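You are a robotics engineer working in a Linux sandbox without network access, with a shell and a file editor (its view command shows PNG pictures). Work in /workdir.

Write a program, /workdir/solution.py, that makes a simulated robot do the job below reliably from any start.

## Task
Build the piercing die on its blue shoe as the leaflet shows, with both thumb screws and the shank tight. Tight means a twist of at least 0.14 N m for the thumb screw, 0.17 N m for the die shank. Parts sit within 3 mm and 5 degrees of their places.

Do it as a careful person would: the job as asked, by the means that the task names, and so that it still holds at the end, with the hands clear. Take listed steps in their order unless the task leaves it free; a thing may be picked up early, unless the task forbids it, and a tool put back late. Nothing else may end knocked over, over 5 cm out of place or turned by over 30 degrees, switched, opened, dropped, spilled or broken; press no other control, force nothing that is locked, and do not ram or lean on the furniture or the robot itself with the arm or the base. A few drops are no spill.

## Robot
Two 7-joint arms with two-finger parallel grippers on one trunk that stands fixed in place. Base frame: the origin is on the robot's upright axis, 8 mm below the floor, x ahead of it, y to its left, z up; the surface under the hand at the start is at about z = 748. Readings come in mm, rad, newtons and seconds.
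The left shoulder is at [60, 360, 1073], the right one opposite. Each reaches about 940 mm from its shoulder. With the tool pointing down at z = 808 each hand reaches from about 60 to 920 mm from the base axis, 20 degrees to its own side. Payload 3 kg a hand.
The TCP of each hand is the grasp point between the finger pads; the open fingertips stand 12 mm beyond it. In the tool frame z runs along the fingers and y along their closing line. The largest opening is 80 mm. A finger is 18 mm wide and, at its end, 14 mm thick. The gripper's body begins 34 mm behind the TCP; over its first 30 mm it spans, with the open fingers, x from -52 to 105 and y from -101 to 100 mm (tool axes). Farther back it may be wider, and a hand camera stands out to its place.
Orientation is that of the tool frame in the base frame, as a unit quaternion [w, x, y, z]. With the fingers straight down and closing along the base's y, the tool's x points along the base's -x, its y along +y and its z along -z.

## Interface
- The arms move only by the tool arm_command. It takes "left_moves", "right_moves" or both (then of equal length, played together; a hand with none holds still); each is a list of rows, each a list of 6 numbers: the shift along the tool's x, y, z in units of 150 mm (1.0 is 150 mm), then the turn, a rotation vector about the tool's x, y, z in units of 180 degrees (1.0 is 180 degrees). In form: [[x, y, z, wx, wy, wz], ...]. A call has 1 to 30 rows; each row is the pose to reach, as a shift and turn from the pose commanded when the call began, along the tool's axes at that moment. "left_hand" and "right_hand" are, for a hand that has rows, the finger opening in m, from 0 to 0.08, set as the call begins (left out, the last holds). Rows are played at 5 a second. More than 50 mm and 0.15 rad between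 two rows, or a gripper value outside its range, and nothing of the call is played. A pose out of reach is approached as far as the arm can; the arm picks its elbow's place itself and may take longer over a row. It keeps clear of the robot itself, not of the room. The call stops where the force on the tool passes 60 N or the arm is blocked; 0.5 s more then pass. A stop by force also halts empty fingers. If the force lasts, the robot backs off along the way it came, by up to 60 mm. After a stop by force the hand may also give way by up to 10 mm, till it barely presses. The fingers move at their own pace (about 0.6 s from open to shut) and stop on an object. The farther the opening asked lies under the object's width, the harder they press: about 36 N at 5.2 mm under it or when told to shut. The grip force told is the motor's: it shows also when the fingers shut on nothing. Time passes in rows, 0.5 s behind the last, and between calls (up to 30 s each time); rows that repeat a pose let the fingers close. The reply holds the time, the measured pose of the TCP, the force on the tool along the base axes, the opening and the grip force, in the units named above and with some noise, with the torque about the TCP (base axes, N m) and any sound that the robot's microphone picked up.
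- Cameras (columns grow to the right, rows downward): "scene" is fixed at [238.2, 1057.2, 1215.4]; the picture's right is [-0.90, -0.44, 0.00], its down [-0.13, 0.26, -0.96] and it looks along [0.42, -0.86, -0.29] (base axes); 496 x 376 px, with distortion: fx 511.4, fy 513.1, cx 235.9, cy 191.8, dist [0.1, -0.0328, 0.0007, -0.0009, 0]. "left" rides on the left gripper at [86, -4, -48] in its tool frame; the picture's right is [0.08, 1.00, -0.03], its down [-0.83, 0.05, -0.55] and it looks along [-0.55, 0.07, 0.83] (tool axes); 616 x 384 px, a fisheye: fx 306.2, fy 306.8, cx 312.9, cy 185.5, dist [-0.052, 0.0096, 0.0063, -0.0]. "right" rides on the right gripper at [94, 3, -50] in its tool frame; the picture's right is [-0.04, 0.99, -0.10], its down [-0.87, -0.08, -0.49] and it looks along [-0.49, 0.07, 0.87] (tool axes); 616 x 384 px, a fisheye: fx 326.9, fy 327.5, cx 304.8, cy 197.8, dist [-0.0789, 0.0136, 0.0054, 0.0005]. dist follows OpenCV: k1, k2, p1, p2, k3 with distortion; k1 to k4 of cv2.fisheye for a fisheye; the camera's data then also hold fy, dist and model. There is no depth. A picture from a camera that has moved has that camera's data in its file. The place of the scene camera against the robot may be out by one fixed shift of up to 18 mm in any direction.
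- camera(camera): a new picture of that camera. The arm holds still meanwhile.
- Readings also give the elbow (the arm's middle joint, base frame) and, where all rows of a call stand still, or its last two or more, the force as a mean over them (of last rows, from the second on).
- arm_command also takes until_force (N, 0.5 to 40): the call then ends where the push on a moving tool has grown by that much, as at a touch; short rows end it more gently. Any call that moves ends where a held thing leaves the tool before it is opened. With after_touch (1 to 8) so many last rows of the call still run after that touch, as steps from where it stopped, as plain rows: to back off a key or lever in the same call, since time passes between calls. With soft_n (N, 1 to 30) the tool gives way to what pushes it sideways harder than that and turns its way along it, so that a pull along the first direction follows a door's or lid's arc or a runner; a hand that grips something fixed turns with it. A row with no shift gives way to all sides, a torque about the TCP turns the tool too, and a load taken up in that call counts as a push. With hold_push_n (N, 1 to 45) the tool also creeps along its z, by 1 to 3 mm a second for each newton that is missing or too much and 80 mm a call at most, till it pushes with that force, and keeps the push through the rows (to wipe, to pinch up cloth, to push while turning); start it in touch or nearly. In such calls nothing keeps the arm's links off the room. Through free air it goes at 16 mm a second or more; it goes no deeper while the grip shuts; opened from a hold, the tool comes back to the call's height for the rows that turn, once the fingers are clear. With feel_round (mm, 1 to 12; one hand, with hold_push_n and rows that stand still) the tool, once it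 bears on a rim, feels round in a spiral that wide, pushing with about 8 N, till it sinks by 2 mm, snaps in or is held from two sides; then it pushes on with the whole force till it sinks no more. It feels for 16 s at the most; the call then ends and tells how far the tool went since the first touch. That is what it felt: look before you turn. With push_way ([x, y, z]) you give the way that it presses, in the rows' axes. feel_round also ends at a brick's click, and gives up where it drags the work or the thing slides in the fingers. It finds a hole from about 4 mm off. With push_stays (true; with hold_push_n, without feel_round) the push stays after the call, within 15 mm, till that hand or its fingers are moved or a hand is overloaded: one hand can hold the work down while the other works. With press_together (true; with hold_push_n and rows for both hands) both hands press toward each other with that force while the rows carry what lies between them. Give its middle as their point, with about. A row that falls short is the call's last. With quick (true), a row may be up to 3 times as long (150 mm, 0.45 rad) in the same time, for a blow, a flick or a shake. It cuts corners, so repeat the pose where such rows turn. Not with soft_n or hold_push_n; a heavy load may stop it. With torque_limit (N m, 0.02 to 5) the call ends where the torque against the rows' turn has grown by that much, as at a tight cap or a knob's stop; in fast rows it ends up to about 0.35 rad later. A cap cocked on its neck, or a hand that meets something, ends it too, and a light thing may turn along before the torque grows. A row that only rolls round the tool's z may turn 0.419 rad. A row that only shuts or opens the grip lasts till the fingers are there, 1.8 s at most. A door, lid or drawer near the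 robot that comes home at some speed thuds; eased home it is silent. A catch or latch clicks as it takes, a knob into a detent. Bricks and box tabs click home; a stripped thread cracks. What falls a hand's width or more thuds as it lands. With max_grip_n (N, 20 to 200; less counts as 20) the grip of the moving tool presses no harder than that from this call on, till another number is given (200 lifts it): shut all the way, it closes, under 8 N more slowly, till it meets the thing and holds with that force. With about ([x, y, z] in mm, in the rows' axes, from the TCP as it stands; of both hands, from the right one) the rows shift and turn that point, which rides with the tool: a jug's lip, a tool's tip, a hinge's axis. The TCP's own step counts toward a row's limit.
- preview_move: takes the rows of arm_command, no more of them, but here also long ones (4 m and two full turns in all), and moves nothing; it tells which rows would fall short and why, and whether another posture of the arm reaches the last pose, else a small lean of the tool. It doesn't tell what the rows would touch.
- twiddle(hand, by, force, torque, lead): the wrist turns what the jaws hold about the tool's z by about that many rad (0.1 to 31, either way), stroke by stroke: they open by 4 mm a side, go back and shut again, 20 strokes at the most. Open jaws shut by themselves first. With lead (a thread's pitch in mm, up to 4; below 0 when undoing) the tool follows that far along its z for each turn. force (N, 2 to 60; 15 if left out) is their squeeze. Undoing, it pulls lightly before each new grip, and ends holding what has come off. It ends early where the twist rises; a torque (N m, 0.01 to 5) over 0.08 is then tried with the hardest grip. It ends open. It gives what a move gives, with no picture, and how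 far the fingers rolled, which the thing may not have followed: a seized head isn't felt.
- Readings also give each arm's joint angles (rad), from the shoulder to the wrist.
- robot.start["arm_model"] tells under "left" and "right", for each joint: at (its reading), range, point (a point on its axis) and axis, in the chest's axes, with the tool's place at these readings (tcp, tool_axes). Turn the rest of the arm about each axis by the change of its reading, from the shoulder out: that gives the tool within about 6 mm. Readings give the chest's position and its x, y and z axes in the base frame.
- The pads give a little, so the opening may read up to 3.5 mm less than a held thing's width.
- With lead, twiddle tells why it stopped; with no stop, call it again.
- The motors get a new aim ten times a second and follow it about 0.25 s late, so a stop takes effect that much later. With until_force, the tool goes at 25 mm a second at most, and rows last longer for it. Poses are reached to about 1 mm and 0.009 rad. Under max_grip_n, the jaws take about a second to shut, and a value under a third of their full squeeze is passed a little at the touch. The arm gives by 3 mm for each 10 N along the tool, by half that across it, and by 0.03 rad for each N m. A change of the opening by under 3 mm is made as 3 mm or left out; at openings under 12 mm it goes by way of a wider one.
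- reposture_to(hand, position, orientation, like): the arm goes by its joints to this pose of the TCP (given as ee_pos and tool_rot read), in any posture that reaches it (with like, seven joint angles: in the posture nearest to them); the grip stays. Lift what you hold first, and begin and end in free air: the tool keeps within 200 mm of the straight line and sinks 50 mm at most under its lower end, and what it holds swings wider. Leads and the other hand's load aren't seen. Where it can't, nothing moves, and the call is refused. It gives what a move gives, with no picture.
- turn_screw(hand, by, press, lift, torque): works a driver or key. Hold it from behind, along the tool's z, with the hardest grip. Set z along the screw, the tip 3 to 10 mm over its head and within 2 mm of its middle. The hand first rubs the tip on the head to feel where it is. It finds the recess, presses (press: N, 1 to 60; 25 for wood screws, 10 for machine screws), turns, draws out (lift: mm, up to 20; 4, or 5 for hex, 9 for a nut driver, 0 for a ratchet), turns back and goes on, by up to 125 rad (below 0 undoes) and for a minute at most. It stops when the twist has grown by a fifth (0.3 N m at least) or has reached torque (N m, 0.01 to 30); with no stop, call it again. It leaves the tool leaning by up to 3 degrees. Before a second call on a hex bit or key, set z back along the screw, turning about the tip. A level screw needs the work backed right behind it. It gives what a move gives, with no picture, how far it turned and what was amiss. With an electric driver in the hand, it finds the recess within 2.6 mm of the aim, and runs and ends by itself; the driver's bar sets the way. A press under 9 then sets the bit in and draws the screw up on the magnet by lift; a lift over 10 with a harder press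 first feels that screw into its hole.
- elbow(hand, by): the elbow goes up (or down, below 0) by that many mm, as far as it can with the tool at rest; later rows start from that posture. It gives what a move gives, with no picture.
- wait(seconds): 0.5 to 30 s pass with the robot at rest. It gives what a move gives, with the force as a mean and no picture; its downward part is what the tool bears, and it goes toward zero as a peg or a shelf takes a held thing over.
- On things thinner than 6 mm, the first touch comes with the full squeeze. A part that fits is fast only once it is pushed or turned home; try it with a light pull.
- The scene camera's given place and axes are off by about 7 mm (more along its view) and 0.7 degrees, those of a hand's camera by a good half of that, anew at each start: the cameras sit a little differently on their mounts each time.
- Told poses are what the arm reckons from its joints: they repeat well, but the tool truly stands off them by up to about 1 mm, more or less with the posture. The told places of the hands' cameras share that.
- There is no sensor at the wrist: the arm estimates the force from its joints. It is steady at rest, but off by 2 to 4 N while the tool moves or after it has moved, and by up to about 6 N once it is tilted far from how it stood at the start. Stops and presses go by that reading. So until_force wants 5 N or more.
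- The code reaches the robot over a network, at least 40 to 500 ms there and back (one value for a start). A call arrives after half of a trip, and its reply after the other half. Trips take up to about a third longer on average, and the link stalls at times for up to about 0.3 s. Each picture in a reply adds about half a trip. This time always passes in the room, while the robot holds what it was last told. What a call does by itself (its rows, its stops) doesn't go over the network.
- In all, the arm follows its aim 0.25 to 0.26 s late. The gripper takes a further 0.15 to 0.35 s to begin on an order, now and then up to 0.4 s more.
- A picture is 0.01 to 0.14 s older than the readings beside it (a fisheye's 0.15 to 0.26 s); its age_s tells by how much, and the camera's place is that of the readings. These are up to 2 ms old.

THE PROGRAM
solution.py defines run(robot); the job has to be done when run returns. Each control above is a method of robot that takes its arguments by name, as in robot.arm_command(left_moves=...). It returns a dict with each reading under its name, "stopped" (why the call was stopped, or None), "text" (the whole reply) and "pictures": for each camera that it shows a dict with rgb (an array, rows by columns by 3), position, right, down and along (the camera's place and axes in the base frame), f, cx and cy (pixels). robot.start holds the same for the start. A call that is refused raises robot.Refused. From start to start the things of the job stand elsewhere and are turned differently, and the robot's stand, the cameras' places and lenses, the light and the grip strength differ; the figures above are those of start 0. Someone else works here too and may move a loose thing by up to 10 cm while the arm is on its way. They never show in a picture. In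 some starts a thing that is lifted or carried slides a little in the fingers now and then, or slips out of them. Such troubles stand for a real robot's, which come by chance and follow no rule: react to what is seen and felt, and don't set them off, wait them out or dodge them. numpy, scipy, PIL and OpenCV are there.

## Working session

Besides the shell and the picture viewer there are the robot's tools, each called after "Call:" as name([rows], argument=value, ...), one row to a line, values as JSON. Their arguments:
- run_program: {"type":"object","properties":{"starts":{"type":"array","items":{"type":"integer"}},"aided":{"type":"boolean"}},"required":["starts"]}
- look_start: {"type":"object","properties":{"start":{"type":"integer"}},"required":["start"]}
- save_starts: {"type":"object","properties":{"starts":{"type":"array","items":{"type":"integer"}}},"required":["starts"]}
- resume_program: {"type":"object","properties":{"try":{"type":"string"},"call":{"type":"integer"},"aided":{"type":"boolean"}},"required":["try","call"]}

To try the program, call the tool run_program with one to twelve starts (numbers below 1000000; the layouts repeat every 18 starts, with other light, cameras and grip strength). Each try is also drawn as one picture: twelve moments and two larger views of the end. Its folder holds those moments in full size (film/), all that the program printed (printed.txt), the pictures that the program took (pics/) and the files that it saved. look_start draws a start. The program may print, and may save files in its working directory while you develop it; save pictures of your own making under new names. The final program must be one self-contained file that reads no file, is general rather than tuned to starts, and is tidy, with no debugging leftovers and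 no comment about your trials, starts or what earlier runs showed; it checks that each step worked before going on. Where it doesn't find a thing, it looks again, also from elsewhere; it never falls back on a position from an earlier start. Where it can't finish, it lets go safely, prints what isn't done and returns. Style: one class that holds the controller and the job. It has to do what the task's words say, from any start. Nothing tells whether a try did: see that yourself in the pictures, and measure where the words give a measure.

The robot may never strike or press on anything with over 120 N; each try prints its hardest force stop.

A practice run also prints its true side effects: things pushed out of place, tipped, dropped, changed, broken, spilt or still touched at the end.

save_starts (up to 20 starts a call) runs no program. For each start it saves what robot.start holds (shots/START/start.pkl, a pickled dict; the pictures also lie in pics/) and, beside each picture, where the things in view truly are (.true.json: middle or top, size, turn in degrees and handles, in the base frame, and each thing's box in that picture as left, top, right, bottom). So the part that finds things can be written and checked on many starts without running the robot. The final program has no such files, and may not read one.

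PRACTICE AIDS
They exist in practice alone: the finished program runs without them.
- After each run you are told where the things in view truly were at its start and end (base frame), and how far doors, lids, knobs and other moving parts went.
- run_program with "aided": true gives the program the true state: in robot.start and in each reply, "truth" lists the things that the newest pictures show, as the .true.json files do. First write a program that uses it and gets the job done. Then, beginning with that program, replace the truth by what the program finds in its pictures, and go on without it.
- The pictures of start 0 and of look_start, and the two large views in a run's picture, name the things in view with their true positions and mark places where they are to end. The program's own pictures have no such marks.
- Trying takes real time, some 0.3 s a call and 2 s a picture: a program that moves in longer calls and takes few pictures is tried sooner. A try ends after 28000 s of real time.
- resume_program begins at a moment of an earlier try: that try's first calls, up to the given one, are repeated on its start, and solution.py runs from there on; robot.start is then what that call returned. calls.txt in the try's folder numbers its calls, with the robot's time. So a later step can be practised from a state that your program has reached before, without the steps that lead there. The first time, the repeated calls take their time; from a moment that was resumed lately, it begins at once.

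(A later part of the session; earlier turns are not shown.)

```bash
cd /workdir && for d in runs/025*; do echo == $d; grep -E "site|bear|rubbed|located shoe|SLID|push |shoved" $d/log.txt | cut -c1-130 | head -40; done 2>/dev/null | head -150
```

```text
== runs/025_start234
[86 t150 r167] site shoe [-140.    0.    0.] 13.897 [688.67  -4.25 771.32]
[112 t214 r235] site shoe [-140.    0.    0.] 13.897 [688.67  -4.25 771.32]
[204 t396 r405] located shoe [-0.22  0.05  0.13] 0.045
[204 t396 r405] push rub (array([ -42.77, -133.08,   -0.  ]),)
[209 t408 r413]   bear 8.200 [-1.2 -1.5 11.9] [830.9  -2.4 786.3]
[210 t410 r414]   bear 3.680 [-5.  -3.1 17.6] [830.9  -2.4 786.3]
[211 t411 r414]   bear 0.000 [-5.1 -3.  17.8] [830.9  -2.4 786.3]
[212 t416 r419] rubbed [ 2.5  1.1 -0.5]
[220 t428 r428] located shoe [-6.04 -1.06 -0.07] 0.365
[220 t428 r428] push shove (0, array([ -42.73, -126.73,   -0.  ]))
[220 t428 r428] push shove (1, array([ -42.73, -126.73,   -0.  ]))
[220 t428 r428] push rub (array([ -42.73, -126.73,   -0.  ]),)
[225 t437 r433]   bear 8.293 [-5.1 -3.1 12. ] [825.4  -5.1 786.3]
[226 t438 r434]   bear 3.587 [-8.3 -5.  18.1] [825.4  -5.1 786.3]
[227 t439 r435]   bear 0.000 [-8.3 -5.1 18.1] [825.4  -5.1 786.3]
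[228 t445 r439] rubbed [ 3.3 -2.   9.5]
[236 t454 r447] located shoe [-11.76   0.59  -0.19] 0.474
[236 t454 r447] push shove (0, array([ -39.45, -115.42,    0.  ]))
[236 t454 r447] push shove (1, array([ -39.45, -115.42,    0.  ]))
[241 t468 r456] shoved [10.7 -0.4 11.4]
[250 t477 r464] located shoe [-43.34  -4.5    0.  ] -0.333
[250 t477 r464] push shove (0, array([-29.41, -73.09,   0.  ]))
[255 t490 r472] shoved [ 3.7 -9.6  2.1]
[264 t501 r481] located shoe [-10.02  23.31   0.18] -0.826
[264 t501 r481] push shove (1, array([ -3.11, -70.97,  -0.  ]))
[269 t517 r491] shoved [9.8 1.  6.1]
[278 t527 r500] located shoe [-24.63  -7.14  -0.11] -0.362
[278 t527 r500] push shove (1, array([ -2.22, -45.35,   0.  ]))
[283 t538 r507] shoved [12.7  3.3  4.9]
[292 t547 r515] located shoe [-39.03 -10.91  -0.04] 0.496
[292 t547 r515] SLID shoe [-1.18 -4.83  0.  ] 0.140
[966 t1929 r2125] located shoe [ 5.19  3.45 -0.27] -1.511
[1198 t2410 r2866] located shoe [1.62 1.61 0.08] -0.667
[1198 t2410 r2866] push shove (1, array([ 37.36, 132.55,   0.  ]))
[1203 t2424 r2892] shoved [-16.4  -0.9  -0.9]
[1212 t2436 r2905] located shoe [61.07 12.51  0.18] 0.221
[1212 t2436 r2905] push shove (0, array([32.37, 70.31, -0.  ]))
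[1212 t2436 r2905] push shove (0, array([32.37, 70.31, -0.  ]))
[1219 t2453 r2928] shoved [-7.1 17.8  3.9]
[1228 t2466 r2945] located shoe [ 10.14 -18.22   0.03] -0.078
== runs/025_start237
[88 t145 r181] site shoe [-180.   50.    0.] 17.344 [ 617.42 -105.84  773.12]
[200 t358 r404] located shoe [ 0.36  0.06 -0.07] -0.062
[200 t358 r404] push rub (array([ -55.63, -178.68,    0.  ]),)
[205 t367 r410]   bear 8.293 [-3.6 -0.7 12.6] [ 798.5 -155.3  785.2]
[206 t368 r411]   bear 3.587 [-6.5 -1.8 20. ] [ 798.7 -155.2  785.2]
[207 t369 r412]   bear 0.000 [-6.4 -1.5 19.7] [ 798.7 -155.2  785.2]
[208 t374 r416] rubbed [ 4.2 -4.5 17.4]
[216 t384 r424] located shoe [-4.82  1.93 -0.1 ] -0.524
[216 t384 r424] push shove (0, array([ -51.96, -174.41,    0.  ]))
[221 t398 r433] shoved [  1.1 -11.3   5.4]
[230 t409 r442] located shoe [-5.2  46.63  0.48] -0.216
[230 t409 r442] push shove (1, array([  -4.58, -170.28,   -0.  ]))
[235 t425 r452] shoved [ 6.9 -0.5  9.4]
[244 t433 r459] located shoe [-63.32  -0.06  -0.02] 0.744
[244 t433 r459] push shove (1, array([  -4.85, -106.92,   -0.  ]))
[249 t446 r467] shoved [6.5 0.7 1.6]
[258 t454 r473] located shoe [-66.15  -1.39  -0.15] 0.049
[258 t454 r473] push shove (1, array([ -4.17, -40.76,  -0.  ]))
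[263 t464 r480] shoved [ 7.1 -1.   2.1]
[272 t473 r488] located shoe [-38.82   0.25   0.04] -0.021
[272 t473 r488] SLID shoe [-2.65 -1.96 -0.  ] 0.030
[1080 t2106 r2607] located shoe [ 1.92  1.56 -0.33] -0.461
[1080 t2106 r2607] push shove (1, array([ 51.78, 177.36,   0.  ]))
[1085 t2121 r2630] shoved [-14.4  -1.8   1.8]
[1100 t2139 r2647] located shoe [62.8   1.94  0.15] 0.994
[1100 t2139 r2647] push shove (0, array([ 54.12, 113.61,   0.  ]))
[1107 t2158 r2669] shoved [ 1.3 11.2  1.3]
[1116 t2170 r2680] located shoe [  0.   -48.02   0.01] -0.770
[1116 t2170 r2680] push shove (1, array([  4.59, 115.72,   0.  ]))
[1121 t2183 r2702] shoved [-11.2  -1.1  -0.5]
[1130 t2194 r2713] located shoe [63.79  1.27 -0.14] -0.199
[1130 t2194 r2713] push shove (1, array([ 3.83, 51.93,  0.  ]))
[1139 t2216 r2737] shoved [-13.1  -1.    4. ]
[1148 t2227 r2748] located shoe [42.74  1.11  0.05] 0.360
[1148 t2227 r2748] SLID shoe [3.9  9.15 0.  ] 0.054
== runs/025_start239
[86 t140 r170] site shoe [-150.   10.    0.] 11.648 [698.77  -6.17 763.42]
[162 t294 r335] located shoe [-0.05 -0.08  0.13] -0.010
[162 t294 r335] push rub (array([  47.01, -142.75,   -0.  ]),)
[167 t303 r340]   bear 7.993 [-3.1  0.5 12. ] [849.8 -15.8 778.5]
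[168 t304 r341]   bear 3.887 [-7.  -1.3 18.5] [849.8 -15.8 778.5]
[169 t305 r341]   bear 0.000 [-6.8 -1.1 18.4] [849.8 -15.8 778.5]
[170 t310 r346] rubbed [ 5.  -0.8 19.7]
[178 t318 r353] located shoe [-81.92   5.65   0.31] 0.847
[178 t318 r353] push rub (array([ 20.5 , -65.02,  -0.  ]),)
[183 t326 r358]   bear 7.946 [-3.5  0.4 14.2] [774.9  -9.8 776.5]
[184 t327 r360]   bear 3.934 [-6.5  0.5 20.4] [774.9  -9.8 776.5]
[185 t328 r360]   bear 0.000 [-6.4  0.5 20.6] [774.9  -9.8 776.5]
[186 t332 r365] rubbed [ 5.9  0.8 18.9]
[194 t340 r372] located shoe [-54.17   3.52  -0.14] -0.883
[194 t340 r372] push rub (array([  4.37, -13.19,  -0.  ]),)
[199 t349 r378]   bear 8.316 [-4.7 -1.2 14.6] [713.   -6.5 776. ]
[200 t350 r379]   bear 3.564 [-7.8 -1.5 21.4] [713.   -6.5 776. ]
[201 t351 r380]   bear 0.000 [-7.6 -1.5 21.8] [713.   -6.5 776. ]
[202 t352 r382] rubbed [ 7.6  2.  17.3]
[210 t360 r389] located shoe [-8.47  1.11 -0.04] -0.167
[210 t360 r389] SLID shoe [ 2.23 -4.91 -0.  ] 0.213
[996 t1937 r2533] located shoe [ 1.43 -2.37 -0.03] -1.623
[996 t1937 r2533] push shove (0, array([-46.39, 136.82,  -0.  ]))
[1001 t1949 r2554] shoved [-3.9 -8.3  0.5]
[1010 t1962 r2568] located shoe [17.28 41.98 -0.16] 0.538
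[1010 t1962 r2568] push shove (1, array([  0.29, 136.93,  -0.  ]))
[1016 t1980 r2597] shoved [-10.1   5.7   1.4]
[1025 t1992 r2609] located shoe [ 60.55 -24.26   0.38] 0.004
[1025 t1992 r2609] push shove (1, array([ 0.45, 71.7 , -0.  ]))
[1030 t2005 r2634] shoved [-9.2  4.4  2. ]
[1039 t2020 r2646] located shoe [ 60.92 -24.29  -0.15] 0.114
[1039 t2020 r2646] SLID shoe [ 0.73  6.11 -0.  ] -0.211
== runs/025_start242
[86 t132 r127] site shoe [-100.  -90.    0.] 11.998 [710.67  13.84 764.75]
[115 t191 r193] located shoe [ 0.14 -0.39  0.11] 0.009
[115 t191 r193] push rub (array([129.29, -36.61,  -0.  ]),)
[120 t201 r200]   bear 7.923 [-1.3  1.  13.3] [815.5  99.2 778.6]
[121 t202 r201]   bear 3.957 [-2.7  2.5 19.7] [815.6  99.2 778.6]
[122 t203 r202]   bear 0.000 [-2.6  2.4 19.9] [815.6  99.2 778.6]
[123 t208 r206] rubbed [ 5.3  9.6 16.6]
[131 t217 r216] located shoe [ 0.08 -0.21  0.24] 0.000
[131 t217 r216] push shove (0, array([129.16, -36.79,  -0.  ]))
[131 t217 r216] push shove (1, array([129.16, -36.79,  -0.  ]))
[136 t230 r225] shoved [ 7.3 -2.7  8.6]
[145 t239 r234] located shoe [-21.7   10.24  -0.25] -0.296
[145 t239 r234] push shove (0, array([126.26, -12.32,  -0.  ]))
[150 t254 r243] shoved [ 2.6  4.6 11.3]
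[159 t263 r251] located shoe [-10.96 -15.74  -0.  ] 0.561
[159 t263 r251] push shove (0, array([106.97, -12.64,  -0.  ]))
[164 t277 r259] shoved [11.1 14.9  9.4]
[173 t286 r267] located shoe [-30.22 -46.65  -0.07] 0.676
[173 t286 r267] push shove (0, array([ 51.24, -12.44,  -0.  ]))
[178 t298 r275] shoved [ 9.9 12.3  2.7]
[187 t308 r285] located shoe [-25.81 -34.87   0.1 ] 0.099
[187 t308 r285] SLID shoe [ 8.01 -8.61 -0.  ] -1.048
[992 t1968 r2506] located shoe [-1.79  0.06 -0.03] -1.216
[992 t1968 r2506] push shove (0, array([-120.87,   32.55,    0.  ]))
[999 t1988 r2530] shoved [-15.4 -24.7   1.3]
[1008 t2000 r2544] located shoe [32.88 48.62 -0.04] -0.314
[1008 t2000 r2544] push shove (0, array([-62.4 ,  29.32,   0.  ]))
[1013 t2014 r2563] shoved [-15.6 -23.2   1.2]
[1022 t2027 r2578] located shoe [27.24 46.42  0.2 ] 0.281
[1022 t2027 r2578] push shove (1, array([-8.44, 30.46, -0.  ]))
[1029 t2046 r2595] shoved [-21.3  12.6   2.9]
[1038 t2057 r2608] located shoe [16.19 -9.44 -0.27] -1.210
[1038 t2057 r2608] SLID shoe [-8.34 11.55  0.  ] 0.124
== runs/025_start243
[86 t133 r160] site shoe [-100.  -20.    0.] 7.615 [688.07   4.74 765.54]
[134 t232 r258] located shoe [ 0.9  -0.2   0.84] -0.058
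[134 t232 r258] push rub (array([ 30.97, -98.05,  -0.  ]),)
[139 t243 r264]   bear 8.131 [-2.3  1.3 12.5] [795.   19.9 780.3]
[140 t244 r265]   bear 3.749 [-5.9  3.1 19.2] [795.   19.9 780.3]
```

```bash
cd /workdir && for d in runs/025* runs/024*; do echo == $d; awk '/CHECKPOINT shank/{f=1} f' $d/log.txt | grep -E "located shoe|SLID|push | shove [lr]" | cut -c1-150; done 2>/dev/null | head -190; cat tmp/t26.py; cat tmp/dry.py
```

```text
== runs/025_start234
[1198 t2410 r2866] located shoe [1.62 1.61 0.08] -0.667
[1198 t2410 r2866] push shove (1, array([ 37.36, 132.55,   0.  ]))
[1198 t2410 r2866] shove right 1 [ 37.36 132.55   0.  ] [630.41 -23.69 771.8 ] [ 0.37  0.11 -0.92] [-0.89 -0.26 -0.38]
[1212 t2436 r2905] located shoe [61.07 12.51  0.18] 0.221
[1212 t2436 r2905] push shove (0, array([32.37, 70.31, -0.  ]))
[1212 t2436 r2905] push shove (0, array([32.37, 70.31, -0.  ]))
[1212 t2436 r2905] shove left 0 [32.37 70.31 -0.  ] [727.36  89.25 863.12] [ 0.  0. -1.] [-0.29  0.96  0.  ]
[1228 t2466 r2945] located shoe [ 10.14 -18.22   0.03] -0.078
[1228 t2466 r2945] push shove (1, array([11.92, 65.82, -0.  ]))
[1228 t2466 r2945] shove left 1 [11.92 65.82 -0.  ] [701.67 -29.56 772.01] [ 0.37  0.11 -0.92] [-0.89 -0.26 -0.38]
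[1243 t2496 r2985] located shoe [58.8  17.24 -0.18] 1.113
[1243 t2496 r2985] SLID shoe [11.78  4.33  0.  ] 0.124
== runs/025_start237
[1080 t2106 r2607] located shoe [ 1.92  1.56 -0.33] -0.461
[1080 t2106 r2607] push shove (1, array([ 51.78, 177.36,   0.  ]))
[1080 t2106 r2607] shove right 1 [ 51.78 177.36   0.  ] [ 556.8  -110.1   773.46] [ 0.38  0.01 -0.92] [-0.92 -0.02 -0.38]
[1100 t2139 r2647] located shoe [62.8   1.94  0.15] 0.994
[1100 t2139 r2647] push shove (0, array([ 54.12, 113.61,   0.  ]))
[1100 t2139 r2647] shove left 0 [ 54.12 113.61   0.  ] [677.09  -0.31 768.09] [ 0.03 -0.71 -0.71] [ 0.03 -0.71  0.71]
[1116 t2170 r2680] located shoe [  0.   -48.02   0.01] -0.770
[1116 t2170 r2680] push shove (1, array([  4.59, 115.72,   0.  ]))
[1116 t2170 r2680] shove left 1 [  4.59 115.72   0.  ] [ 619.61 -156.42  773.62] [ 0.38  0.01 -0.92] [-0.92 -0.03 -0.38]
[1130 t2194 r2713] located shoe [63.79  1.27 -0.14] -0.199
[1130 t2194 r2713] push shove (1, array([ 3.83, 51.93,  0.  ]))
[1130 t2194 r2713] shove right 1 [ 3.83 51.93  0.  ] [ 683.39 -154.93  773.48] [ 0.38  0.01 -0.92] [-0.92 -0.02 -0.38]
[1148 t2227 r2748] located shoe [42.74  1.11  0.05] 0.360
[1148 t2227 r2748] SLID shoe [3.9  9.15 0.  ] 0.054
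== runs/025_start239
[996 t1937 r2533] located shoe [ 1.43 -2.37 -0.03] -1.623
[996 t1937 r2533] push shove (0, array([-46.39, 136.82,  -0.  ]))
[996 t1937 r2533] shove right 0 [-46.39 136.82  -0.  ] [ 662.88 -107.36  762.59] [ 0.19  0.46 -0.87] [-0.33 -0.8  -0.5 ]
[1010 t1962 r2568] located shoe [17.28 41.98 -0.16] 0.538
[1010 t1962 r2568] push shove (1, array([  0.29, 136.93,  -0.  ]))
[1010 t1962 r2568] shove right 1 [  0.29 136.93  -0.  ] [662.89  59.13 764.74] [ 0.32 -0.13 -0.94] [-0.87  0.35 -0.34]
[1025 t1992 r2609] located shoe [ 60.55 -24.26   0.38] 0.004
[1025 t1992 r2609] push shove (1, array([ 0.45, 71.7 , -0.  ]))
[1025 t1992 r2609] shove right 1 [ 0.45 71.7  -0.  ] [723.12  35.   764.57] [ 0.35 -0.14 -0.92] [-0.86  0.35 -0.38]
[1039 t2020 r2646] located shoe [ 60.92 -24.29  -0.15] 0.114
[1039 t2020 r2646] SLID shoe [ 0.73  6.11 -0.  ] -0.211
== runs/025_start242
[992 t1968 r2506] located shoe [-1.79  0.06 -0.03] -1.216
[992 t1968 r2506] push shove (0, array([-120.87,   32.55,    0.  ]))
[992 t1968 r2506] shove right 0 [-120.87   32.55    0.  ] [662.71 -77.2  763.62] [ 0.26  0.43 -0.87] [-0.45 -0.74 -0.5 ]
[1008 t2000 r2544] located shoe [32.88 48.62 -0.04] -0.314
[1008 t2000 r2544] push shove (0, array([-62.4 ,  29.32,   0.  ]))
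[1008 t2000 r2545] shove right 0 [-62.4   29.32   0.  ] [695.07 -28.26 763.59] [ 0.26  0.43 -0.87] [-0.45 -0.74 -0.5 ]
[1022 t2027 r2578] located shoe [27.24 46.42  0.2 ] 0.281
[1022 t2027 r2578] push shove (1, array([-8.44, 30.46, -0.  ]))
[1022 t2027 r2578] shove left 1 [-8.44 30.46 -0.  ] [725.14 145.95 766.09] [ 0.29 -0.18 -0.94] [-0.8   0.49 -0.34]
[1038 t2057 r2608] located shoe [16.19 -9.44 -0.27] -1.210
[1038 t2057 r2608] SLID shoe [-8.34 11.55  0.  ] 0.124
== runs/025_start243
[916 t1763 r2244] located shoe [-0.24 -0.05 -0.01] -0.491
[916 t1763 r2244] push shove (1, array([-28.  ,  91.82,  -0.  ]))
[916 t1763 r2245] shove left 1 [-28.    91.82  -0.  ] [630.57  13.39 766.57] [ 0.38 -0.04 -0.92] [-0.92  0.1  -0.38]
[930 t1787 r2276] located shoe [63.8  -6.94 -0.1 ] -0.892
[930 t1787 r2276] push shove (0, array([-28.55,  27.2 ,  -0.  ]))
[930 t1787 r2276] shove right 0 [-28.55  27.2   -0.  ] [ 744.44 -107.77  764.71] [ 0.06  0.5  -0.87] [-0.11 -0.86 -0.5 ]
[946 t1817 r2305] located shoe [ 0.93 20.85 -0.17] 0.454
[946 t1817 r2305] push shove (1, array([-7.51, 28.88, -0.  ]))
[946 t1817 r2305] shove right 1 [-7.51 28.88 -0.  ] [695.36  27.79 766.3 ] [ 0.38 -0.04 -0.92] [-0.92  0.11 -0.38]
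[961 t1843 r2332] located shoe [18.88 -0.81 -0.16] -0.087
[961 t1843 r2332] SLID shoe [-6.18 10.02  0.  ] 0.249
== runs/025_start244
[1062 t2150 r2617] located shoe [0.56 0.71 0.12] -0.222
[1062 t2150 r2617] push shove (0, array([-56.01, 120.83,   0.  ]))
[1062 t2150 r2617] shove right 0 [-56.01 120.83   0.  ] [ 574.48 -226.9   767.77] [ 0.25  0.39 -0.89] [-0.47 -0.75 -0.46]
[1076 t2178 r2651] located shoe [24.42 47.62  0.03] 8.091
[1076 t2178 r2651] push shove (1, array([ 14.98, 124.55,   0.  ]))
[1076 t2178 r2651] shove right 1 [ 14.98 124.55   0.  ] [598.03 -64.03 768.96] [ 0.35 -0.16 -0.92] [-0.84  0.38 -0.38]
[1090 t2206 r2684] located shoe [ 58.4  -20.3    0.19] 10.155
[1090 t2206 r2684] push shove (0, array([30.94, 58.41, -0.  ]))
[1090 t2206 r2684] push shove (0, array([30.94, 58.41, -0.  ]))
[1090 t2206 r2684] shove right 0 [30.94 58.41 -0.  ] [733.94 -26.9  859.23] [ 0.  0. -1.] [-0.24 -0.97  0.  ]
[1104 t2230 r2713] located shoe [ -0.09 -25.83  -0.23] -0.732
[1104 t2230 r2713] push shove (1, array([ 5.17, 52.4 ,  0.  ]))
[1104 t2230 r2713] shove right 1 [ 5.17 52.4   0.  ] [ 652.95 -119.85  768.92] [ 0.37 -0.1  -0.92] [-0.89  0.23 -0.38]
[1118 t2256 r2744] located shoe [ 47.98 -11.63   0.26] 1.787
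[1118 t2256 r2744] SLID shoe [ 6.05  2.85 -0.  ] 0.230
== runs/025_start245
[1016 t2125 r2671] located shoe [0.13 1.1  0.34] 0.685
[1016 t2125 r2671] push shove (0, array([-39.17,  96.18,  -0.  ]))
[1016 t2125 r2671] shove right 0 [-39.17  96.18  -0.  ] [662.22 -84.19 765.52] [ 0.27  0.42 -0.87] [-0.48 -0.72 -0.5 ]
[1032 t2158 r2703] located shoe [21.34 30.46 -0.21] -0.069
[1032 t2158 r2703] push shove (1, array([-2.11, 95.08,  0.  ]))
[1032 t2158 r2703] shove right 1 [-2.11 95.08  0.  ] [689.83  70.37 767.06] [ 0.32 -0.21 -0.92] [-0.77  0.51 -0.38]
[1047 t2190 r2741] located shoe [ 53.6  -35.64   0.13] 0.155
[1047 t2190 r2741] push shove (1, array([-2.28, 30.71, -0.  ]))
[1047 t2190 r2741] shove right 1 [-2.28 30.71 -0.  ] [743.34  34.59 767.2 ] [ 0.32 -0.21 -0.92] [-0.77  0.51 -0.38]
[1061 t2218 r2768] located shoe [ 23.44 -15.18  -0.17] -0.446
[1061 t2218 r2768] SLID shoe [-2.15  2.77  0.  ] 0.104
== runs/025_start246
[957 t1846 r2399] located shoe [-0.08 -0.88  0.59] 0.462
[957 t1846 r2399] push shove (1, array([ 34.13, 120.9 ,  -0.  ]))
[957 t1846 r2400] shove right 1 [ 34.13 120.9   -0.  ] [582.94 -95.88 758.43] [ 0.31 -0.15 -0.94] [-0.85  0.41 -0.34]
[971 t1872 r2435] located shoe [ 56.44 -29.51   0.11] 2.039
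[971 t1872 r2435] push shove (0, array([34.08, 56.07, -0.  ]))
[971 t1872 r2435] push shove (0, array([34.08, 56.07, -0.  ]))
[971 t1872 r2435] shove right 0 [34.08 56.07 -0.  ] [731.75 -72.94 850.51] [ 0.  0. -1.] [-0.4  -0.92  0.  ]
[985 t1897 r2469] located shoe [ -6.83 -28.48  -0.39] -0.864
[985 t1897 r2469] push shove (1, array([ 4.49, 50.95,  0.  ]))
[985 t1897 r2469] shove right 1 [ 4.49 50.95  0.  ] [ 631.69 -154.9   757.6 ] [ 0.35 -0.16 -0.92] [-0.84  0.38 -0.38]
[1005 t1929 r2505] located shoe [ 44.46 -20.15   0.15] 0.927
[1005 t1929 r2505] SLID shoe [ 4.68  2.06 -0.  ] -0.099
== runs/025_start247
[1038 t2369 r2786] located shoe [-0.56  0.38  0.39] 0.289
[1038 t2369 r2786] push shove (0, array([-82.  , 151.88,  -0.  ]))
[1038 t2369 r2786] shove right 0 [-82.   151.88  -0.  ] [ 549.28 -215.94  769.22] [ 0.29  0.36 -0.89] [-0.57 -0.68 -0.46]
[1052 t2401 r2828] located shoe [36.8  50.54 -0.09] 9.396
[1052 t2401 r2828] push shove (1, array([  6.09, 156.9 ,  -0.  ]))
[1052 t2401 r2829] shove right 1 [  6.09 156.9   -0.  ] [599.3  -54.57 770.29] [ 0.33 -0.19 -0.92] [-0.8   0.47 -0.38]
[1073 t2440 r2877] located shoe [ 58.18 -27.8    0.1 ] 10.147
[1073 t2440 r2877] push shove (1, array([27.53, 89.18, -0.  ]))
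[1073 t2440 r2877] shove right 1 [27.53 89.18 -0.  ] [652.86 -92.2  770.38] [ 0.36 -0.13 -0.92] [-0.87  0.32 -0.38]
[1093 t2477 r2928] located shoe [ 59.78 -16.88  -0.1 ] 10.335
[1093 t2477 r2928] push shove (0, array([36.59, 21.02, -0.  ]))
[1093 t2477 r2928] push shove (0, array([36.59, 21.02, -0.  ]))
[1093 t2477 r2928] shove right 0 [36.59 21.02 -0.  ] [784.39 -48.13 858.64] [ 0.01  0.04 -1.  ] [-0.17 -0.98 -0.04]
[1107 t2505 r2966] located shoe [ -1.43 -32.65  -0.63] -1.786
[1107 t2505 r2966] SLID shoe [ 3.65 17.01  0.  ] 2.005
== runs/024_start216
== runs/024_start217
[896 t1723 r2331] located shoe [-0.51  0.01  0.32] 0.881
[896 t1723 r2331] SLID shoe [ 0.56  1.62 -0.  ] -0.421
== runs/024_start219
[1005 t1912 r2319] located shoe [ 0.71 -0.85  0.22] 1.198
[1005 t1912 r2319] push shove (1, array([ 50.89, 173.35,  -0.  ]))
[1005 t1912 r2319] shove right 1 [ 50.89 173.35  -0.  ] [ 560.42 -112.09  772.7 ] [ 0.38  0.01 -0.92] [-0.92 -0.03 -0.38]
== runs/024_start220
[946 t1995 r2584] located shoe [-1.6  -2.32 -0.03] -0.361
[946 t1995 r2584] push shove (0, array([ 69.6, 144.1,   0. ]))
[946 t1995 r2584] shove left 0 [ 69.6 144.1   0. ] [664.67  99.63 768.85] [ 0.25 -0.39 -0.89] [-0.48  0.75 -0.46]
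[960 t2021 r2620] located shoe [ 35.72 -55.56   0.55] -0.729
[960 t2021 r2620] push shove (1, array([  1.72, 144.1 ,  -0.  ]))
[960 t2021 r2620] shove right 1 [  1.72 144.1   -0.  ] [704.69 -79.03 770.55] [ 0.32  0.2  -0.92] [-0.78 -0.49 -0.38]
[975 t2052 r2657] located shoe [57.17 36.67 -0.45] -0.103
[975 t2052 r2657] push shove (1, array([ 2.41, 76.19,  0.  ]))
[975 t2052 r2657] shove right 1 [ 2.41 76.19  0.  ] [761.53 -42.44 769.54] [ 0.36  0.22 -0.91] [-0.77 -0.48 -0.42]
[989 t2077 r2690] located shoe [57.79 36.03 -0.12] 0.109
[989 t2077 r2690] SLID shoe [2.5  8.09 0.  ] -0.164
== runs/024_start221
== runs/024_start222
[904 t1813 r2388] located shoe [-1.17 -0.17  0.23] 0.361
[904 t1813 r2388] push shove (1, array([-30.86, 103.84,  -0.  ]))
[904 t1813 r2388] shove left 1 [-30.86 103.84  -0.  ] [632.55  85.9  769.17] [ 0.38 -0.   -0.92] [-0.92  0.01 -0.38]
[918 t1838 r2421] located shoe [67.68  2.04 -0.  ] -0.382
[918 t1838 r2421] push shove (0, array([-28.2 ,  36.01,  -0.  ]))
[918 t1838 r2421] shove right 0 [-28.2   36.01  -0.  ] [762.07 -21.85 767.42] [ 0.01  0.5  -0.87] [-0.02 -0.87 -0.5 ]
[933 t1869 r2450] located shoe [ 1.72 27.97 -0.13] 0.381
[933 t1869 r2450] push shove (1, array([ 0.03, 34.83,  0.  ]))
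[933 t1869 r2450] shove right 1 [ 0.03 34.83  0.  ] [701.63 115.92 768.47] [ 0.42 -0.01 -0.91] [-0.91  0.01 -0.42]
[948 t1897 r2483] located shoe [33.58 -0.53  0.05] 0.158
[948 t1897 r2483] SLID shoe [-0.07  1.25  0.  ] -0.170
== runs/024_start223
[1096 t2188 r2838] located shoe [-2.43 -1.44 -0.92] -0.350
[1096 t2188 r2838] push shove (0, array([101.73, 118.23,   0.  ]))
[1096 t2188 r2838] shove right 0 [101.73 118.23   0.  ] [589.45  53.54 749.88] [ 0.48 -0.52 -0.71] [ 0.48 -0.52  0.71]
[1110 t2212 r2871] located shoe [ 44.58 -42.89   0.17] 1.449
[1110 t2212 r2871] push shove (0, array([ 42.85, 113.89,  -0.  ]))
[1110 t2212 r2871] shove right 0 [ 42.85 113.89  -0.  ] [632.08   8.77 750.05] [ 0.5  -0.5  -0.71] [ 0.5  -0.5   0.71]
[1124 t2236 r2900] located shoe [ 26.4  -26.75  -0.  ] 0.160
[1124 t2236 r2900] push shove (1, array([  5.59, 113.8 ,  -0.  ]))
[1124 t2236 r2900] shove right 1 [  5.59 113.8   -0.  ] [ 689.17 -138.25  755.57] [ 0.27  0.27 -0.92] [-0.66 -0.65 -0.38]
[1138 t2261 r2936] located shoe [48.85 46.22  0.08] -1.210
[1138 t2261 r2936] push shove (1, array([ 3.14, 46.64, -0.  ]))
[1138 t2261 r2936] shove right 1 [ 3.14 46.64 -0.  ] [737.1  -91.09 755.64] [ 0.28  0.26 -0.92] [-0.67 -0.64 -0.38]
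[1158 t2292 r2971] located shoe [30.59 34.37 -0.17] 1.127
[1158 t2292 r2971] SLID shoe [7.06 0.66 0.  ] 0.081
== runs/024_start233
[990 t2319 r2634] located shoe [-0.97 -0.51  0.5 ] 0.419
[990 t2319 r2634] push shove (1, array([ 36.91, 164.16,  -0.  ]))
[990 t2319 r2634] shove right 1 [ 36.91 164.16  -0.  ] [578.05 -87.01 768.35] [ 0.37  0.1  -0.92] [-0.89 -0.25 -0.38]
[1004 t2349 r2669] located shoe [63.57 10.    0.12] -4.785
[1004 t2349 r2669] push shove (1, array([ 20.75, 102.36,  -0.  ]))
[1004 t2349 r2669] shove right 1 [ 20.75 102.36  -0.  ] [640.4  -71.91 768.48] [ 0.38  0.07 -0.92] [-0.91 -0.18 -0.38]
[1018 t2378 r2704] located shoe [64.17  9.65 -0.12] 0.277
[1018 t2378 r2704] push shove (0, array([18.13, 37.44, -0.  ]))
[1018 t2378 r2704] push shove (0, array([18.13, 37.44, -0.  ]))
[1018 t2378 r2704] shove left 0 [18.13 37.44 -0.  ] [749.43  33.81 858.94] [ 0.  0. -1.] [-0.2   0.98  0.  ]
[1033 t2409 r2738] located shoe [ 2.45 -3.16 -0.27] -1.113
[1033 t2409 r2738] push shove (1, array([13.86, 35.93,  0.  ]))
[1033 t2409 r2738] shove left 1 [13.86 35.93  0.  ] [706.86 -64.52 768.09] [ 0.38  0.07 -0.92] [-0.91 -0.16 -0.38]
[1047 t2438 r2768] located shoe [33.49  0.6   0.11] 1.148
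[1047 t2438 r2768] SLID shoe [ 8.58  2.69 -0.  ] -0.753
exec(open('/workdir/dev/lib.py').read())
for d in sys.argv[1:]:
    out=[];last=None
    for f in sorted(glob.glob(d+'/v/*.pkl')):
        v,st,T=pickle.load(open(f,'rb'))
        S={s.kind for s in st['seats'] if s.part}
        if 'post' not in S or not T: continue
        ref=[t for t in T if t['name'] in('die shoe','die plate','stripper plate')]
        if not ref: continue
        c=np.mean([t['centre'] for t in ref],0); R=st['shoe'].pose[:3,:3]
        off=lambda n:[((t['centre']-c)@R)[:2] for t in T if t['name'] in n and norm((t['centre']-c)[:2])<10 and NAMES[t['name']] in S]
        posts=sorted([(((t['centre']-c)@R)[0],t['tilt']) for t in T if t['name']=='guide post' and norm((t['centre']-c)[:2])<70])
        o=off(('punch plate','top plate','die shank'))
        n=sum(s.part is not None for s in st['seats'])
        e=(n,[p[1] for p in posts],np.mean(o,0).round(1).tolist() if o else '')
        if out and out[-1][0]==n: out[-1]=e
        else: out.append(e)
    print(d[-3:],*[f'{n}:{p}{o}' for n,p,o in out if n in(11,13,14,16,17,18)])
exec(open('/workdir/dev/lib.py').read())
import time, copy
class Dry(DieBuilder):
    def note(self,*a):
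        if VERBOSE: print('   ',*a)
    def stereo(self, hand, points, heights=(100, 125, 155, 190), **w):
        if LOOK: self.viewpoint(hand, points, heights=heights, **w)
        return []
    def inspect(self, hand, part, like=None): return self.stereo(hand, self.landmarks(part), like=like)
    def pick(self, part, goal, plan):
        self.inspect(plan.hand, part, plan.pick)
        part.width=plan.width; part.grip=np.linalg.inv(plan.pick)@part.pose; self.held[plan.hand]=part
        if plan.cost>4.5: self.ev.append(f'{part.kind}:{plan.cost:.1f}'+(f'SKEW{plan.opening:.0f}' if plan.opening>plan.width+11 else ''))
    def set_down(self, hand, spot):
        part=self.held[hand]; self.place_pose(hand,spot); part.pose,part.floor,part.ground=spot.pose,spot.floor,[]; self.held[hand]=None
        self.ev.append('r-'+part.kind+('(end)' if part.width>grip_width(part.kind,self.scale)+.1 else ''))
    def view_slab(self,hand,slab,like): self.stereo(hand,placed(slab.pose, SHAPES[slab.kind].holes * (1.1, 1.1, 0)),(110, 140, 175, 210, 250),like=like)
    def insert(self, hand, seat, views):
        part=self.held[hand]; self.place_pose(hand,self.goal_of(seat)); part.seat,seat.part,part.pose=seat,part,self.seat_pose(seat); self.held[hand]=None; seat.proud=seat.short
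    def press_home(self, seat): self.upright_pose(self.seat_pose(seat)[:3,3]+15*UP,0)
    def tighten(self, seat):
        hand,tool=self.upright_pose(seat.part.pose[:3,3]+4*UP,32)
        c=min(self.clearance(hand,frame(attitude(a),tool[:3,3]),hand_points(32),self.obstacles()) for a in np.arange(0,6.3,.2))
        if c<3: self.ev.append(f'SWEEP {c:.0f}')
    def recognise(self, slab, views): self.carry_along(slab,shifted(slab.pose,vars(self).pop('pend',0))); return True
    def bear_down(self,*a): pass
    def force(self,*a): pass
    def rub(self,slab,way):
        hand,step=DieBuilder.rub(self,slab,way); self.pend=step*.93; self.ev.append('rub-'+slab.kind); return hand,step
    def shove(self,slab,axis,*a):
        hand,step=DieBuilder.shove(self,slab,axis,*a); self.pend=step; self.ev.append(f's{axis}'); return hand,step
    def press(self,*a): pass
    def reach(self,hand,goal): pass
    def set_gap(self,*a): pass
    def lower(self,*a): return False
    def shift(self,*a,**k): pass
    def withdraw(self,*a): pass
    def move(self,*a,**k): pass
    def find_lost(self): pass
    def let_go(self): self.held={h:None for h in HANDS}
def scatter(b,rng):
    parts=[p for p in b.parts if p.kind not in('post','dowel','punch')]
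    for p in parts: p.pose=None
    rng.shuffle(parts); parts.sort(key=lambda p:SHAPES[p.kind].round)
    for p in parts:
        for _ in range(5000):
            x,y=rng.uniform(480,910),b.shoe.pose[1,3]+rng.uniform(-380,450)
            pose=resting_pose(p.kind,np.pi/2*(p.kind in TIGHT),b.scale,x,y,b.level,rng.uniform(0,7))
            pts=placed(pose,np.vstack(solids(p.kind,b.scale)))
            if b.inland(pts).min()>20 and plan_distance(pts,b.obstacles()).min()>12 and plan_distance(pts,prisms('leaflet',b.leaflet.pose,1)).min()>20 and min(norm(b.shoulder[h][:2]-(x,y)) for h in HANDS)<882: break
        p.pose,p.floor=pose,b.level
def dry(b):
    vars(b).pop("note",0); b.__class__=Dry; b.ev=[]; b.unreached={h:[] for h in HANDS}; b.robot=Record(Refused=KeyError); home=b.shoe.pose
    def att(step,*a):
        for i in range(3):
            try: return step(*a)
            except Failure as f:
                b.let_go()
                if i==2 or 'still' not in str(f): raise
    try:
        att(b.bring_shoe_near)
        for seat in b.seats:
            if seat.kind=='post': b.ev.append('<'); att(b.fetch_from_behind); b.ev.append('>')
            att(b.complete,seat)
        att(b.drag,b.shoe,home,22,False)
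    except Failure as f: b.ev.append('FAIL '+str(f)); return False
    return True
DIRS=['/workdir/runs/'+x for x in ('024_start216','024_start217','012_start182','024_start219','024_start220','024_start221','024_start222','024_start223','022_start206','022_start207','019_start190','019_start191','021_start192','021_start193','020_start194','021_start195','020_start196','024_start233')]
VERBOSE=os.environ.get('V'); LOOK=True
if __name__=='__main__':
  for a in sys.argv[1:]:
    t=time.time()
    if a.isdigit():
        a=int(a); b=restore(DIRS[a%len(DIRS)])
        if a>=len(DIRS): scatter(b,np.random.default_rng(a))
    else: b=restore(a); a=a[-3:]
    if b.lost_parts(): continue
    before=draw_map(b,z=.6)
    if not dry(b): cv2.imwrite(f'/workdir/tmp/dry_{a}.png',np.hstack([before,draw_map(b,z=.6)]))
    print(a,round(time.time()-t),*b.ev,flush=True)
```

```bash
cd /workdir && for d in runs/025_start24[34567]; do echo == $d; awk '/CHECKPOINT dowel/{exit} 1' $d/log.txt | grep -E "site|located|SLID|rubbed| rub [lr]| shove [lr]" | cut -c1-150; done 2>/dev/null | head -120
```

```text
== runs/025_start243
[86 t133 r160] site shoe [-100.  -20.    0.] 7.615 [688.07   4.74 765.54]
[134 t232 r258] located shoe [ 0.9  -0.2   0.84] -0.058
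[134 t232 r258] rub left [794.17  20.18 787.76] [ 0.13 -0.11 -0.98] [-88.32 -17.33   0.  ]
[142 t250 r270] rubbed [ 6.8 -0.5 13.1]
[150 t258 r278] located shoe [-0.59  0.57 -0.21] -0.044
[150 t258 r278] shove left 1 [ 31.55 -97.38  -0.  ] [844.31  18.78 774.13] [ 0.53 -0.06 -0.84] [-0.84  0.1  -0.54]
[164 t280 r295] located shoe [-48.43  -3.02  -0.08] -0.302
[164 t280 r295] shove left 0 [ 23.35 -49.48  -0.  ] [752.16 124.86 771.09] [ 0.  0. -1.] [0.12 0.99 0.  ]
[178 t302 r311] located shoe [ -3.71 -19.78   0.33] 0.540
[178 t302 r311] shove left 1 [  2.82 -48.16  -0.  ] [793.77  -3.97 773.57] [ 0.3  -0.03 -0.95] [ 0.95 -0.1   0.3 ]
[192 t322 r327] located shoe [-42.62   4.    -0.16] 0.112
[192 t322 r327] SLID shoe [ 2.15 -5.36 -0.  ] -0.248
== runs/025_start244
[86 t137 r146] site shoe [-140.   20.    0.] 12.587 [ 622.9  -133.72  768.35]
[156 t294 r312] located shoe [-0.22 -0.06  0.14] -0.017
[156 t294 r312] rub right [ 762.68 -153.78  788.49] [ 0.  0. -1.] [-89.09  12.79   0.  ]
[164 t311 r326] rubbed [ 8.7 -1.6 21.2]
[172 t320 r334] located shoe [-56.67  12.15  -0.04] -9.319
[172 t320 r334] rub right [ 706.01 -141.63  788.45] [ 0.  0. -1.] [-88.09   8.38   0.  ]
[180 t336 r347] rubbed [ 7.  -1.3 20. ]
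[188 t346 r355] located shoe [-51.42  11.76   0.26] -8.578
[188 t346 r355] rub right [ 654.58 -129.87  788.71] [ 0.  0. -1.] [-36.65  -4.46   0.  ]
[196 t359 r367] rubbed [ 8.7  0.7 22. ]
[204 t369 r375] located shoe [-17.63   1.29  -0.35] -1.044
[204 t369 r375] shove right 0 [11.73 -9.3  -0.  ] [688.08 -45.11 776.35] [ 0.3   0.49 -0.82] [-0.43 -0.7  -0.57]
[216 t389 r390] located shoe [ 0.35  0.1  -0.15] 0.015
[216 t389 r390] shove right 0 [12.   -9.55  0.  ] [688.41 -45.   776.21] [ 0.3   0.49 -0.82] [-0.43 -0.7  -0.57]
[228 t408 r404] located shoe [-0.13  0.1   0.25] -0.046
[228 t408 r404] shove right 0 [12.02 -9.38 -0.  ] [688.34 -44.94 776.46] [ 0.3   0.49 -0.82] [-0.43 -0.7  -0.57]
[240 t427 r418] located shoe [0.17 0.12 0.03] -0.020
[240 t427 r418] shove right 0 [12.21 -9.45 -0.  ] [688.54 -44.84 776.49] [ 0.3   0.49 -0.82] [-0.43 -0.7  -0.57]
[252 t445 r431] located shoe [ 0.07 -0.25  0.  ] 0.020
[252 t445 r431] shove right 0 [12.03 -9.65 -0.  ] [688.58 -45.07 776.49] [ 0.3   0.49 -0.82] [-0.43 -0.7  -0.57]
[264 t464 r443] located shoe [0.23 0.22 0.1 ] -0.051
[264 t464 r443] shove right 0 [12.35 -9.72 -0.  ] [690.78 -41.82 773.6 ] [ 0.  0. -1.] [-0.52 -0.85  0.  ]
[278 t484 r458] located shoe [ -6.23 -10.06  -0.3 ] 1.818
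[278 t484 r458] SLID shoe [ 0.22 -9.69  0.  ] 17.221
== runs/025_start245
[87 t152 r159] site shoe [-110.   20.    0.] 11.371 [712.93   5.15 766.47]
[159 t307 r311] located shoe [ 0.5  -0.16  0.11] -0.054
[159 t307 r311] rub right [825.79 -13.03 789.26] [ 0.32  0.27 -0.91] [-88.54  16.16   0.  ]
[167 t327 r324] rubbed [10.6 -1.9 14.4]
[175 t338 r334] located shoe [-34.05   5.65   0.09] -4.376
[175 t338 r334] shove right 1 [ 35.64 -69.17  -0.  ] [832.65 -43.18 774.52] [ 0.56 -0.44 -0.71] [ 0.56 -0.44  0.71]
[189 t360 r351] located shoe [-55.89  25.17   0.27] 3.294
[189 t360 r351] shove left 0 [ 20.46 -10.83  -0.  ] [790.38  97.92 774.48] [ 0.22  0.31 -0.92] [0.53 0.76 0.38]
[205 t391 r371] located shoe [ -9.58 -12.51   0.01] 0.946
[205 t391 r371] SLID shoe [  4.56 -10.16  -0.  ] 0.189
== runs/025_start246
[87 t135 r169] site shoe [-100.   90.    0.] 11.367 [ 634.27 -116.72  757.09]
[131 t225 r276] site die plate [20. 20.  0.] 1.402 [ 586.78 -199.23  748.98]
[137 t232 r282] located die plate [-0.03  0.61  0.05] -0.049
[137 t232 r282] rub right [ 566.75 -218.63  769.03] [ 0.  0. -1.] [23.62 22.87  0.  ]
[145 t245 r296] rubbed [-0.6 -2.3 15.7]
[153 t253 r304] located die plate [25.04 23.36  0.42] 0.071
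[153 t253 r304] SLID die plate [ 4.64  4.4  -0.  ] -0.022
[155 t256 r306] site shoe [-100.   90.    0.] 6.367 [ 634.27 -116.72  757.09]
[181 t294 r349] located shoe [ 0.2  -0.04  0.36] -0.006
[181 t294 r349] rub right [ 734.47 -206.76  777.44] [ 0.  0. -1.] [-66.94  60.15   0.  ]
[189 t310 r362] rubbed [11.  -5.8 20.7]
[197 t318 r369] located shoe [-50.9   47.43  -0.51] -1.381
[197 t318 r369] rub right [ 683.57 -159.33  776.94] [ 0.  0. -1.] [-53.09  45.87   0.  ]
[205 t332 r380] rubbed [ 7.9 -6.8 23.8]
[213 t340 r387] located shoe [-40.97  35.03   0.14] -1.234
[213 t340 r387] SLID shoe [ -3.09 -10.83   0.  ] 2.622
== runs/025_start247
[94 t184 r180] site shoe [-180.   30.    0.] 15.223 [ 604.77 -139.8   769.6 ]
[185 t384 r395] located shoe [-0.01  0.15  0.11] -0.016
[185 t384 r395] rub right [ 784.76 -169.65  789.71] [ 0.  0. -1.] [-88.79  14.72   0.  ]
[193 t401 r408] rubbed [ 8.6 -2.4 18.8]
[201 t411 r416] located shoe [-56.08  11.58  -0.23] -11.283
[201 t411 r416] rub right [ 728.68 -158.07  789.48] [ 0.  0. -1.] [-89.04  13.13   0.  ]
[209 t430 r429] rubbed [ 8.3 -3.9 22. ]
[217 t440 r437] located shoe [-55.79  15.8   -0.03] -9.425
[217 t440 r437] rub right [ 672.89 -142.27  789.45] [ 0.  0. -1.] [-73.11   2.65   0.  ]
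[225 t458 r449] rubbed [10.1 -0.7 19.1]
[233 t468 r457] located shoe [-46.13   7.37   0.18] -8.185
[233 t468 r457] rub right [ 626.76 -134.91  789.63] [ 0.  0. -1.] [-26.87  -5.98   0.  ]
[241 t483 r467] rubbed [ 8.2 -0.8 19.7]
[249 t493 r475] located shoe [-11.94  -0.65  -0.17] -1.168
[249 t493 r475] SLID shoe [ 9.68 -5.02  0.  ] 30.077
```

```bash
cd /workdir && grep -h -A8 "in hand" runs/02[345]*/log.txt | grep -E "in hand|touch" | awk '/in hand/{l=$0; n=split($0,a," "); k=($7 ~ /^[0-9]/)?7:8; f=($k<0.62)} /touch/{if(f){print substr(l,1,110); print "      " substr($0,1,100)}; f=0}' | head -70
```

```text
[229 t489 r416] in hand dowel 0.519 0.736 [-0.77  0.06 -0.17] -0.599
      [234 t497 r423] touch dowel left 9.804 of 11.571 [-0.46  0.25  9.8 ] [ 0.4 -1.2  1.5]
[689 t1605 r1708] in hand spring 0.459 0.682 [-0.24  0.15 -0.07] -3.752
      [692 t1617 r1720] touch spring left 2.418 of 94.495 [0.87 0.38 2.42] [ 1.  -0.1  0.8]
[726 t1673 r1770] in hand spring 0.359 0.647 [-0.95  0.06  0.23] -3.412
      [730 t1680 r1778] touch spring left 91.982 of 94.495 [ 0.37  0.79 91.98] [0.9 1.3 1.4]
[745 t1743 r1928] in hand spring 0.429 0.676 [-0.28  0.01 -0.18] -2.617
      [748 t1755 r1946] touch spring left 2.903 of 94.495 [0.76 0.22 2.9 ] [0.8 0.3 0.7]
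[299 t455 r460] in hand button 0.424 0.793 [-0.45  0.27  2.57] -0.464
      [306 t464 r469] touch button left 14.534 of 14.841 [ 0.84  0.25 14.53] [-0.5 -2.1  0.6]
[630 t1245 r1548] in hand spring 0.394 0.588 [0.38 0.11 0.32] -6.347
      [635 t1257 r1562] touch spring left 1.922 of 90.900 [0.3  0.13 1.92] [-0.5 -0.3 -0.5]
[662 t1292 r1596] in hand spring 0.518 0.629 [-0.06  0.02  0.76] -5.421
      [665 t1303 r1614] touch spring left 0.930 of 90.900 [ 0.76 -0.42  0.93] [-0.6 -0.2 -0.9]
[758 t1431 r1790] in hand punch 0.462 0.564 [-0.74  0.32 -0.01] -0.643
      [760 t1437 r1803] touch punch left 7.657 of 42.667 [ 0.19 -0.26  7.66] [ 0.  -0.7  0.1]
[746 t1434 r1592] in hand spring 0.435 0.565 [-1.03  0.13  0.46] -2.856
      [749 t1445 r1607] touch spring left 1.967 of 92.366 [ 0.94 -0.03  1.97] [-0.8 -1.   1.2]
[777 t1491 r1649] in hand spring 0.441 0.653 [-1.16  0.    0.52] -2.523
      [780 t1502 r1660] touch spring left 1.667 of 92.366 [ 0.44 -0.32  1.67] [ 0.1 -0.9  1. ]
[490 t803 r833] in hand screw 0.612 0.703 [ 0.59  0.   -0.39] -2.112
      [492 t808 r841] touch screw left 6.840 of 31.676 [-0.32  0.52  6.84] [-0.1  0.7  0.4]
[671 t1418 r1654] in hand spring 0.412 0.624 [0.06 0.13 0.17] -11.329
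      [676 t1432 r1667] touch spring left 3.188 of 94.067 [0.36 0.06 3.19] [2.  1.1 1.6]
[705 t1480 r1716] in hand spring 0.394 0.559 [-1.4  -0.    0.69] -3.467
      [708 t1491 r1733] touch spring left 2.447 of 94.067 [ 1.03 -0.13  2.45] [-0.2  1.6 -2.2]
[812 t1650 r1939] in hand punch 0.552 0.681 [-0.41  0.07 -0.35] -0.486
      [817 t1660 r1960] touch punch left 7.643 of 44.154 [ 0.54 -0.5   7.64] [ 0.8 -0.2 -0.1]
[904 t1794 r2131] in hand shank 0.567 0.710 [0.51 0.11 1.64] 4.660
      [907 t1800 r2141] touch shank left 5.985 of 16.318 [0.77 0.57 5.98] [ 0.4  1.4 -2.7]
[377 t745 r677] in hand button 0.363 0.879 [-0.76  0.25 -1.1 ] -0.847
      [381 t752 r684] touch button left 15.337 of 15.719 [ 0.33 -0.37 15.34] [-0.8  0.8 -0.3]
[628 t1264 r1521] in hand spring 0.488 0.729 [-0.36 -0.05  0.1 ] -2.656
      [631 t1275 r1540] touch spring left 2.913 of 96.144 [ 0.52 -0.46  2.91] [-0.2 -1.3  0.5]
[658 t1315 r1579] in hand spring 0.500 0.794 [ 0.58  0.04 -0.17] -3.623
      [662 t1327 r1598] touch spring left 2.618 of 96.144 [ 0.29 -1.    2.62] [-0.4 -0.5  1. ]
[741 t1453 r1755] in hand punch 0.579 0.728 [-0.72  0.21 -0.31] -0.148
      [745 t1462 r1769] touch punch left 8.379 of 45.129 [-0.1   0.17  8.38] [ 0.9 -0.3  0.6]
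[226 t397 r348] in hand dowel 0.481 0.802 [-0.57  0.4  -0.6 ] -1.340
      [230 t403 r354] touch dowel left 0.415 of 11.403 [0.14 0.08 0.42] [-0.1  0.6 -1.3]
[258 t443 r390] in hand dowel 0.598 0.780 [-0.87  0.2  -1.21] -0.444
      [263 t450 r396] touch dowel left 8.911 of 11.403 [-0.01  0.28  8.91] [-0.1  0.3 -0.9]
[472 t807 r877] in hand stop pin 0.619 0.784 [-0.23  0.21 -0.44] -1.103
      [474 t812 r884] touch stop pin left -0.544 of 11.403 [-0.29  0.2  -0.54] [-0.9 -1.8 -1.1]
[759 t1537 r1802] in hand spring 0.465 0.594 [-0.94  0.08 -0.17] -1.535
      [762 t1548 r1813] touch spring left 3.124 of 93.124 [ 0.32 -0.41  3.12] [0.4 1.9 0.1]
[790 t1594 r1861] in hand spring 0.259 0.682 [-1.6  -0.07  4.01] -3.412
      [794 t1601 r1871] touch spring left 88.868 of 93.124 [ 0.95  0.36 88.87] [-2.5 -2.4  0. ]
[810 t1628 r1956] in hand spring 0.565 0.647 [-0.68  0.12  0.86] 0.134
      [815 t1636 r1967] touch spring left 89.326 of 93.124 [ 0.06 -0.2  89.33] [-3.  -1.1 -2.1]
[853 t1702 r2084] in hand spring 0.506 0.688 [-0.89  0.13 -0.41] -0.698
      [856 t1713 r2104] touch spring left 2.317 of 93.124 [-0.15 -0.2   2.32] [ 0.8  0.9 -1. ]
[496 t999 r942] in hand screw 0.553 0.623 [0.02 0.02 0.54] 0.246
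      [499 t1007 r951] touch screw left 4.702 of 31.615 [-0.11  0.06  4.7 ] [-0.4  0.8  2.9]
[582 t1287 r1293] in hand screw 0.535 0.658 [0.47 0.05 0.54] 0.758
      [586 t1296 r1301] touch screw left 4.859 of 31.615 [-0.8   0.11  4.86] [-1.3  0.7  1.5]
[709 t1650 r1679] in hand spring 0.401 0.630 [-1.18 -0.06  0.09] -2.370
      [712 t1662 r1691] touch spring left 2.736 of 93.886 [1.13 0.77 2.74] [ 0.3 -0.9 -0.7]
[746 t1724 r1747] in hand spring 0.318 0.641 [ 0.42 -0.02  2.96] -7.609
      [751 t1739 r1764] touch spring left 3.680 of 93.886 [-0.07 -0.45  3.68] [ 0.2 -1.9  0.4]
[809 t1851 r1893] in hand punch 0.603 0.707 [-0.47  0.02 -0.39] 0.045
      [811 t1859 r1903] touch punch left 9.296 of 44.069 [ 0.14 -0.11  9.3 ] [ 0.6 -3.1 -0.4]
[318 t586 r547] in hand dowel 0.568 0.790 [-0.46 -0.02  0.11] -1.443
      [321 t591 r552] touch dowel left 10.276 of 11.571 [ 0.48  0.86 10.28] [ 0.  -0.7  0.2]
[804 t1637 r1774] in hand spring 0.317 0.543 [-0.74 -0.17  0.27] -4.133
      [810 t1652 r1787] touch spring left 3.128 of 94.498 [0.49 0.64 3.13] [0.7 0.9 0.3]
[840 t1694 r1831] in hand spring 0.368 0.660 [-1.23  0.18  0.15] -3.279
      [847 t1704 r1842] touch spring left 92.408 of 94.498 [ 0.54  0.71 92.41] [ 0.3 -0.1  0.7]
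[632 t1143 r1300] in hand screw 0.579 0.649 [-0.44  0.18  0.76] 0.777
      [634 t1148 r1308] touch screw left 5.829 of 31.102 [ 0.83 -1.27  5.83] [-2.2 -4.1  3. ]
```

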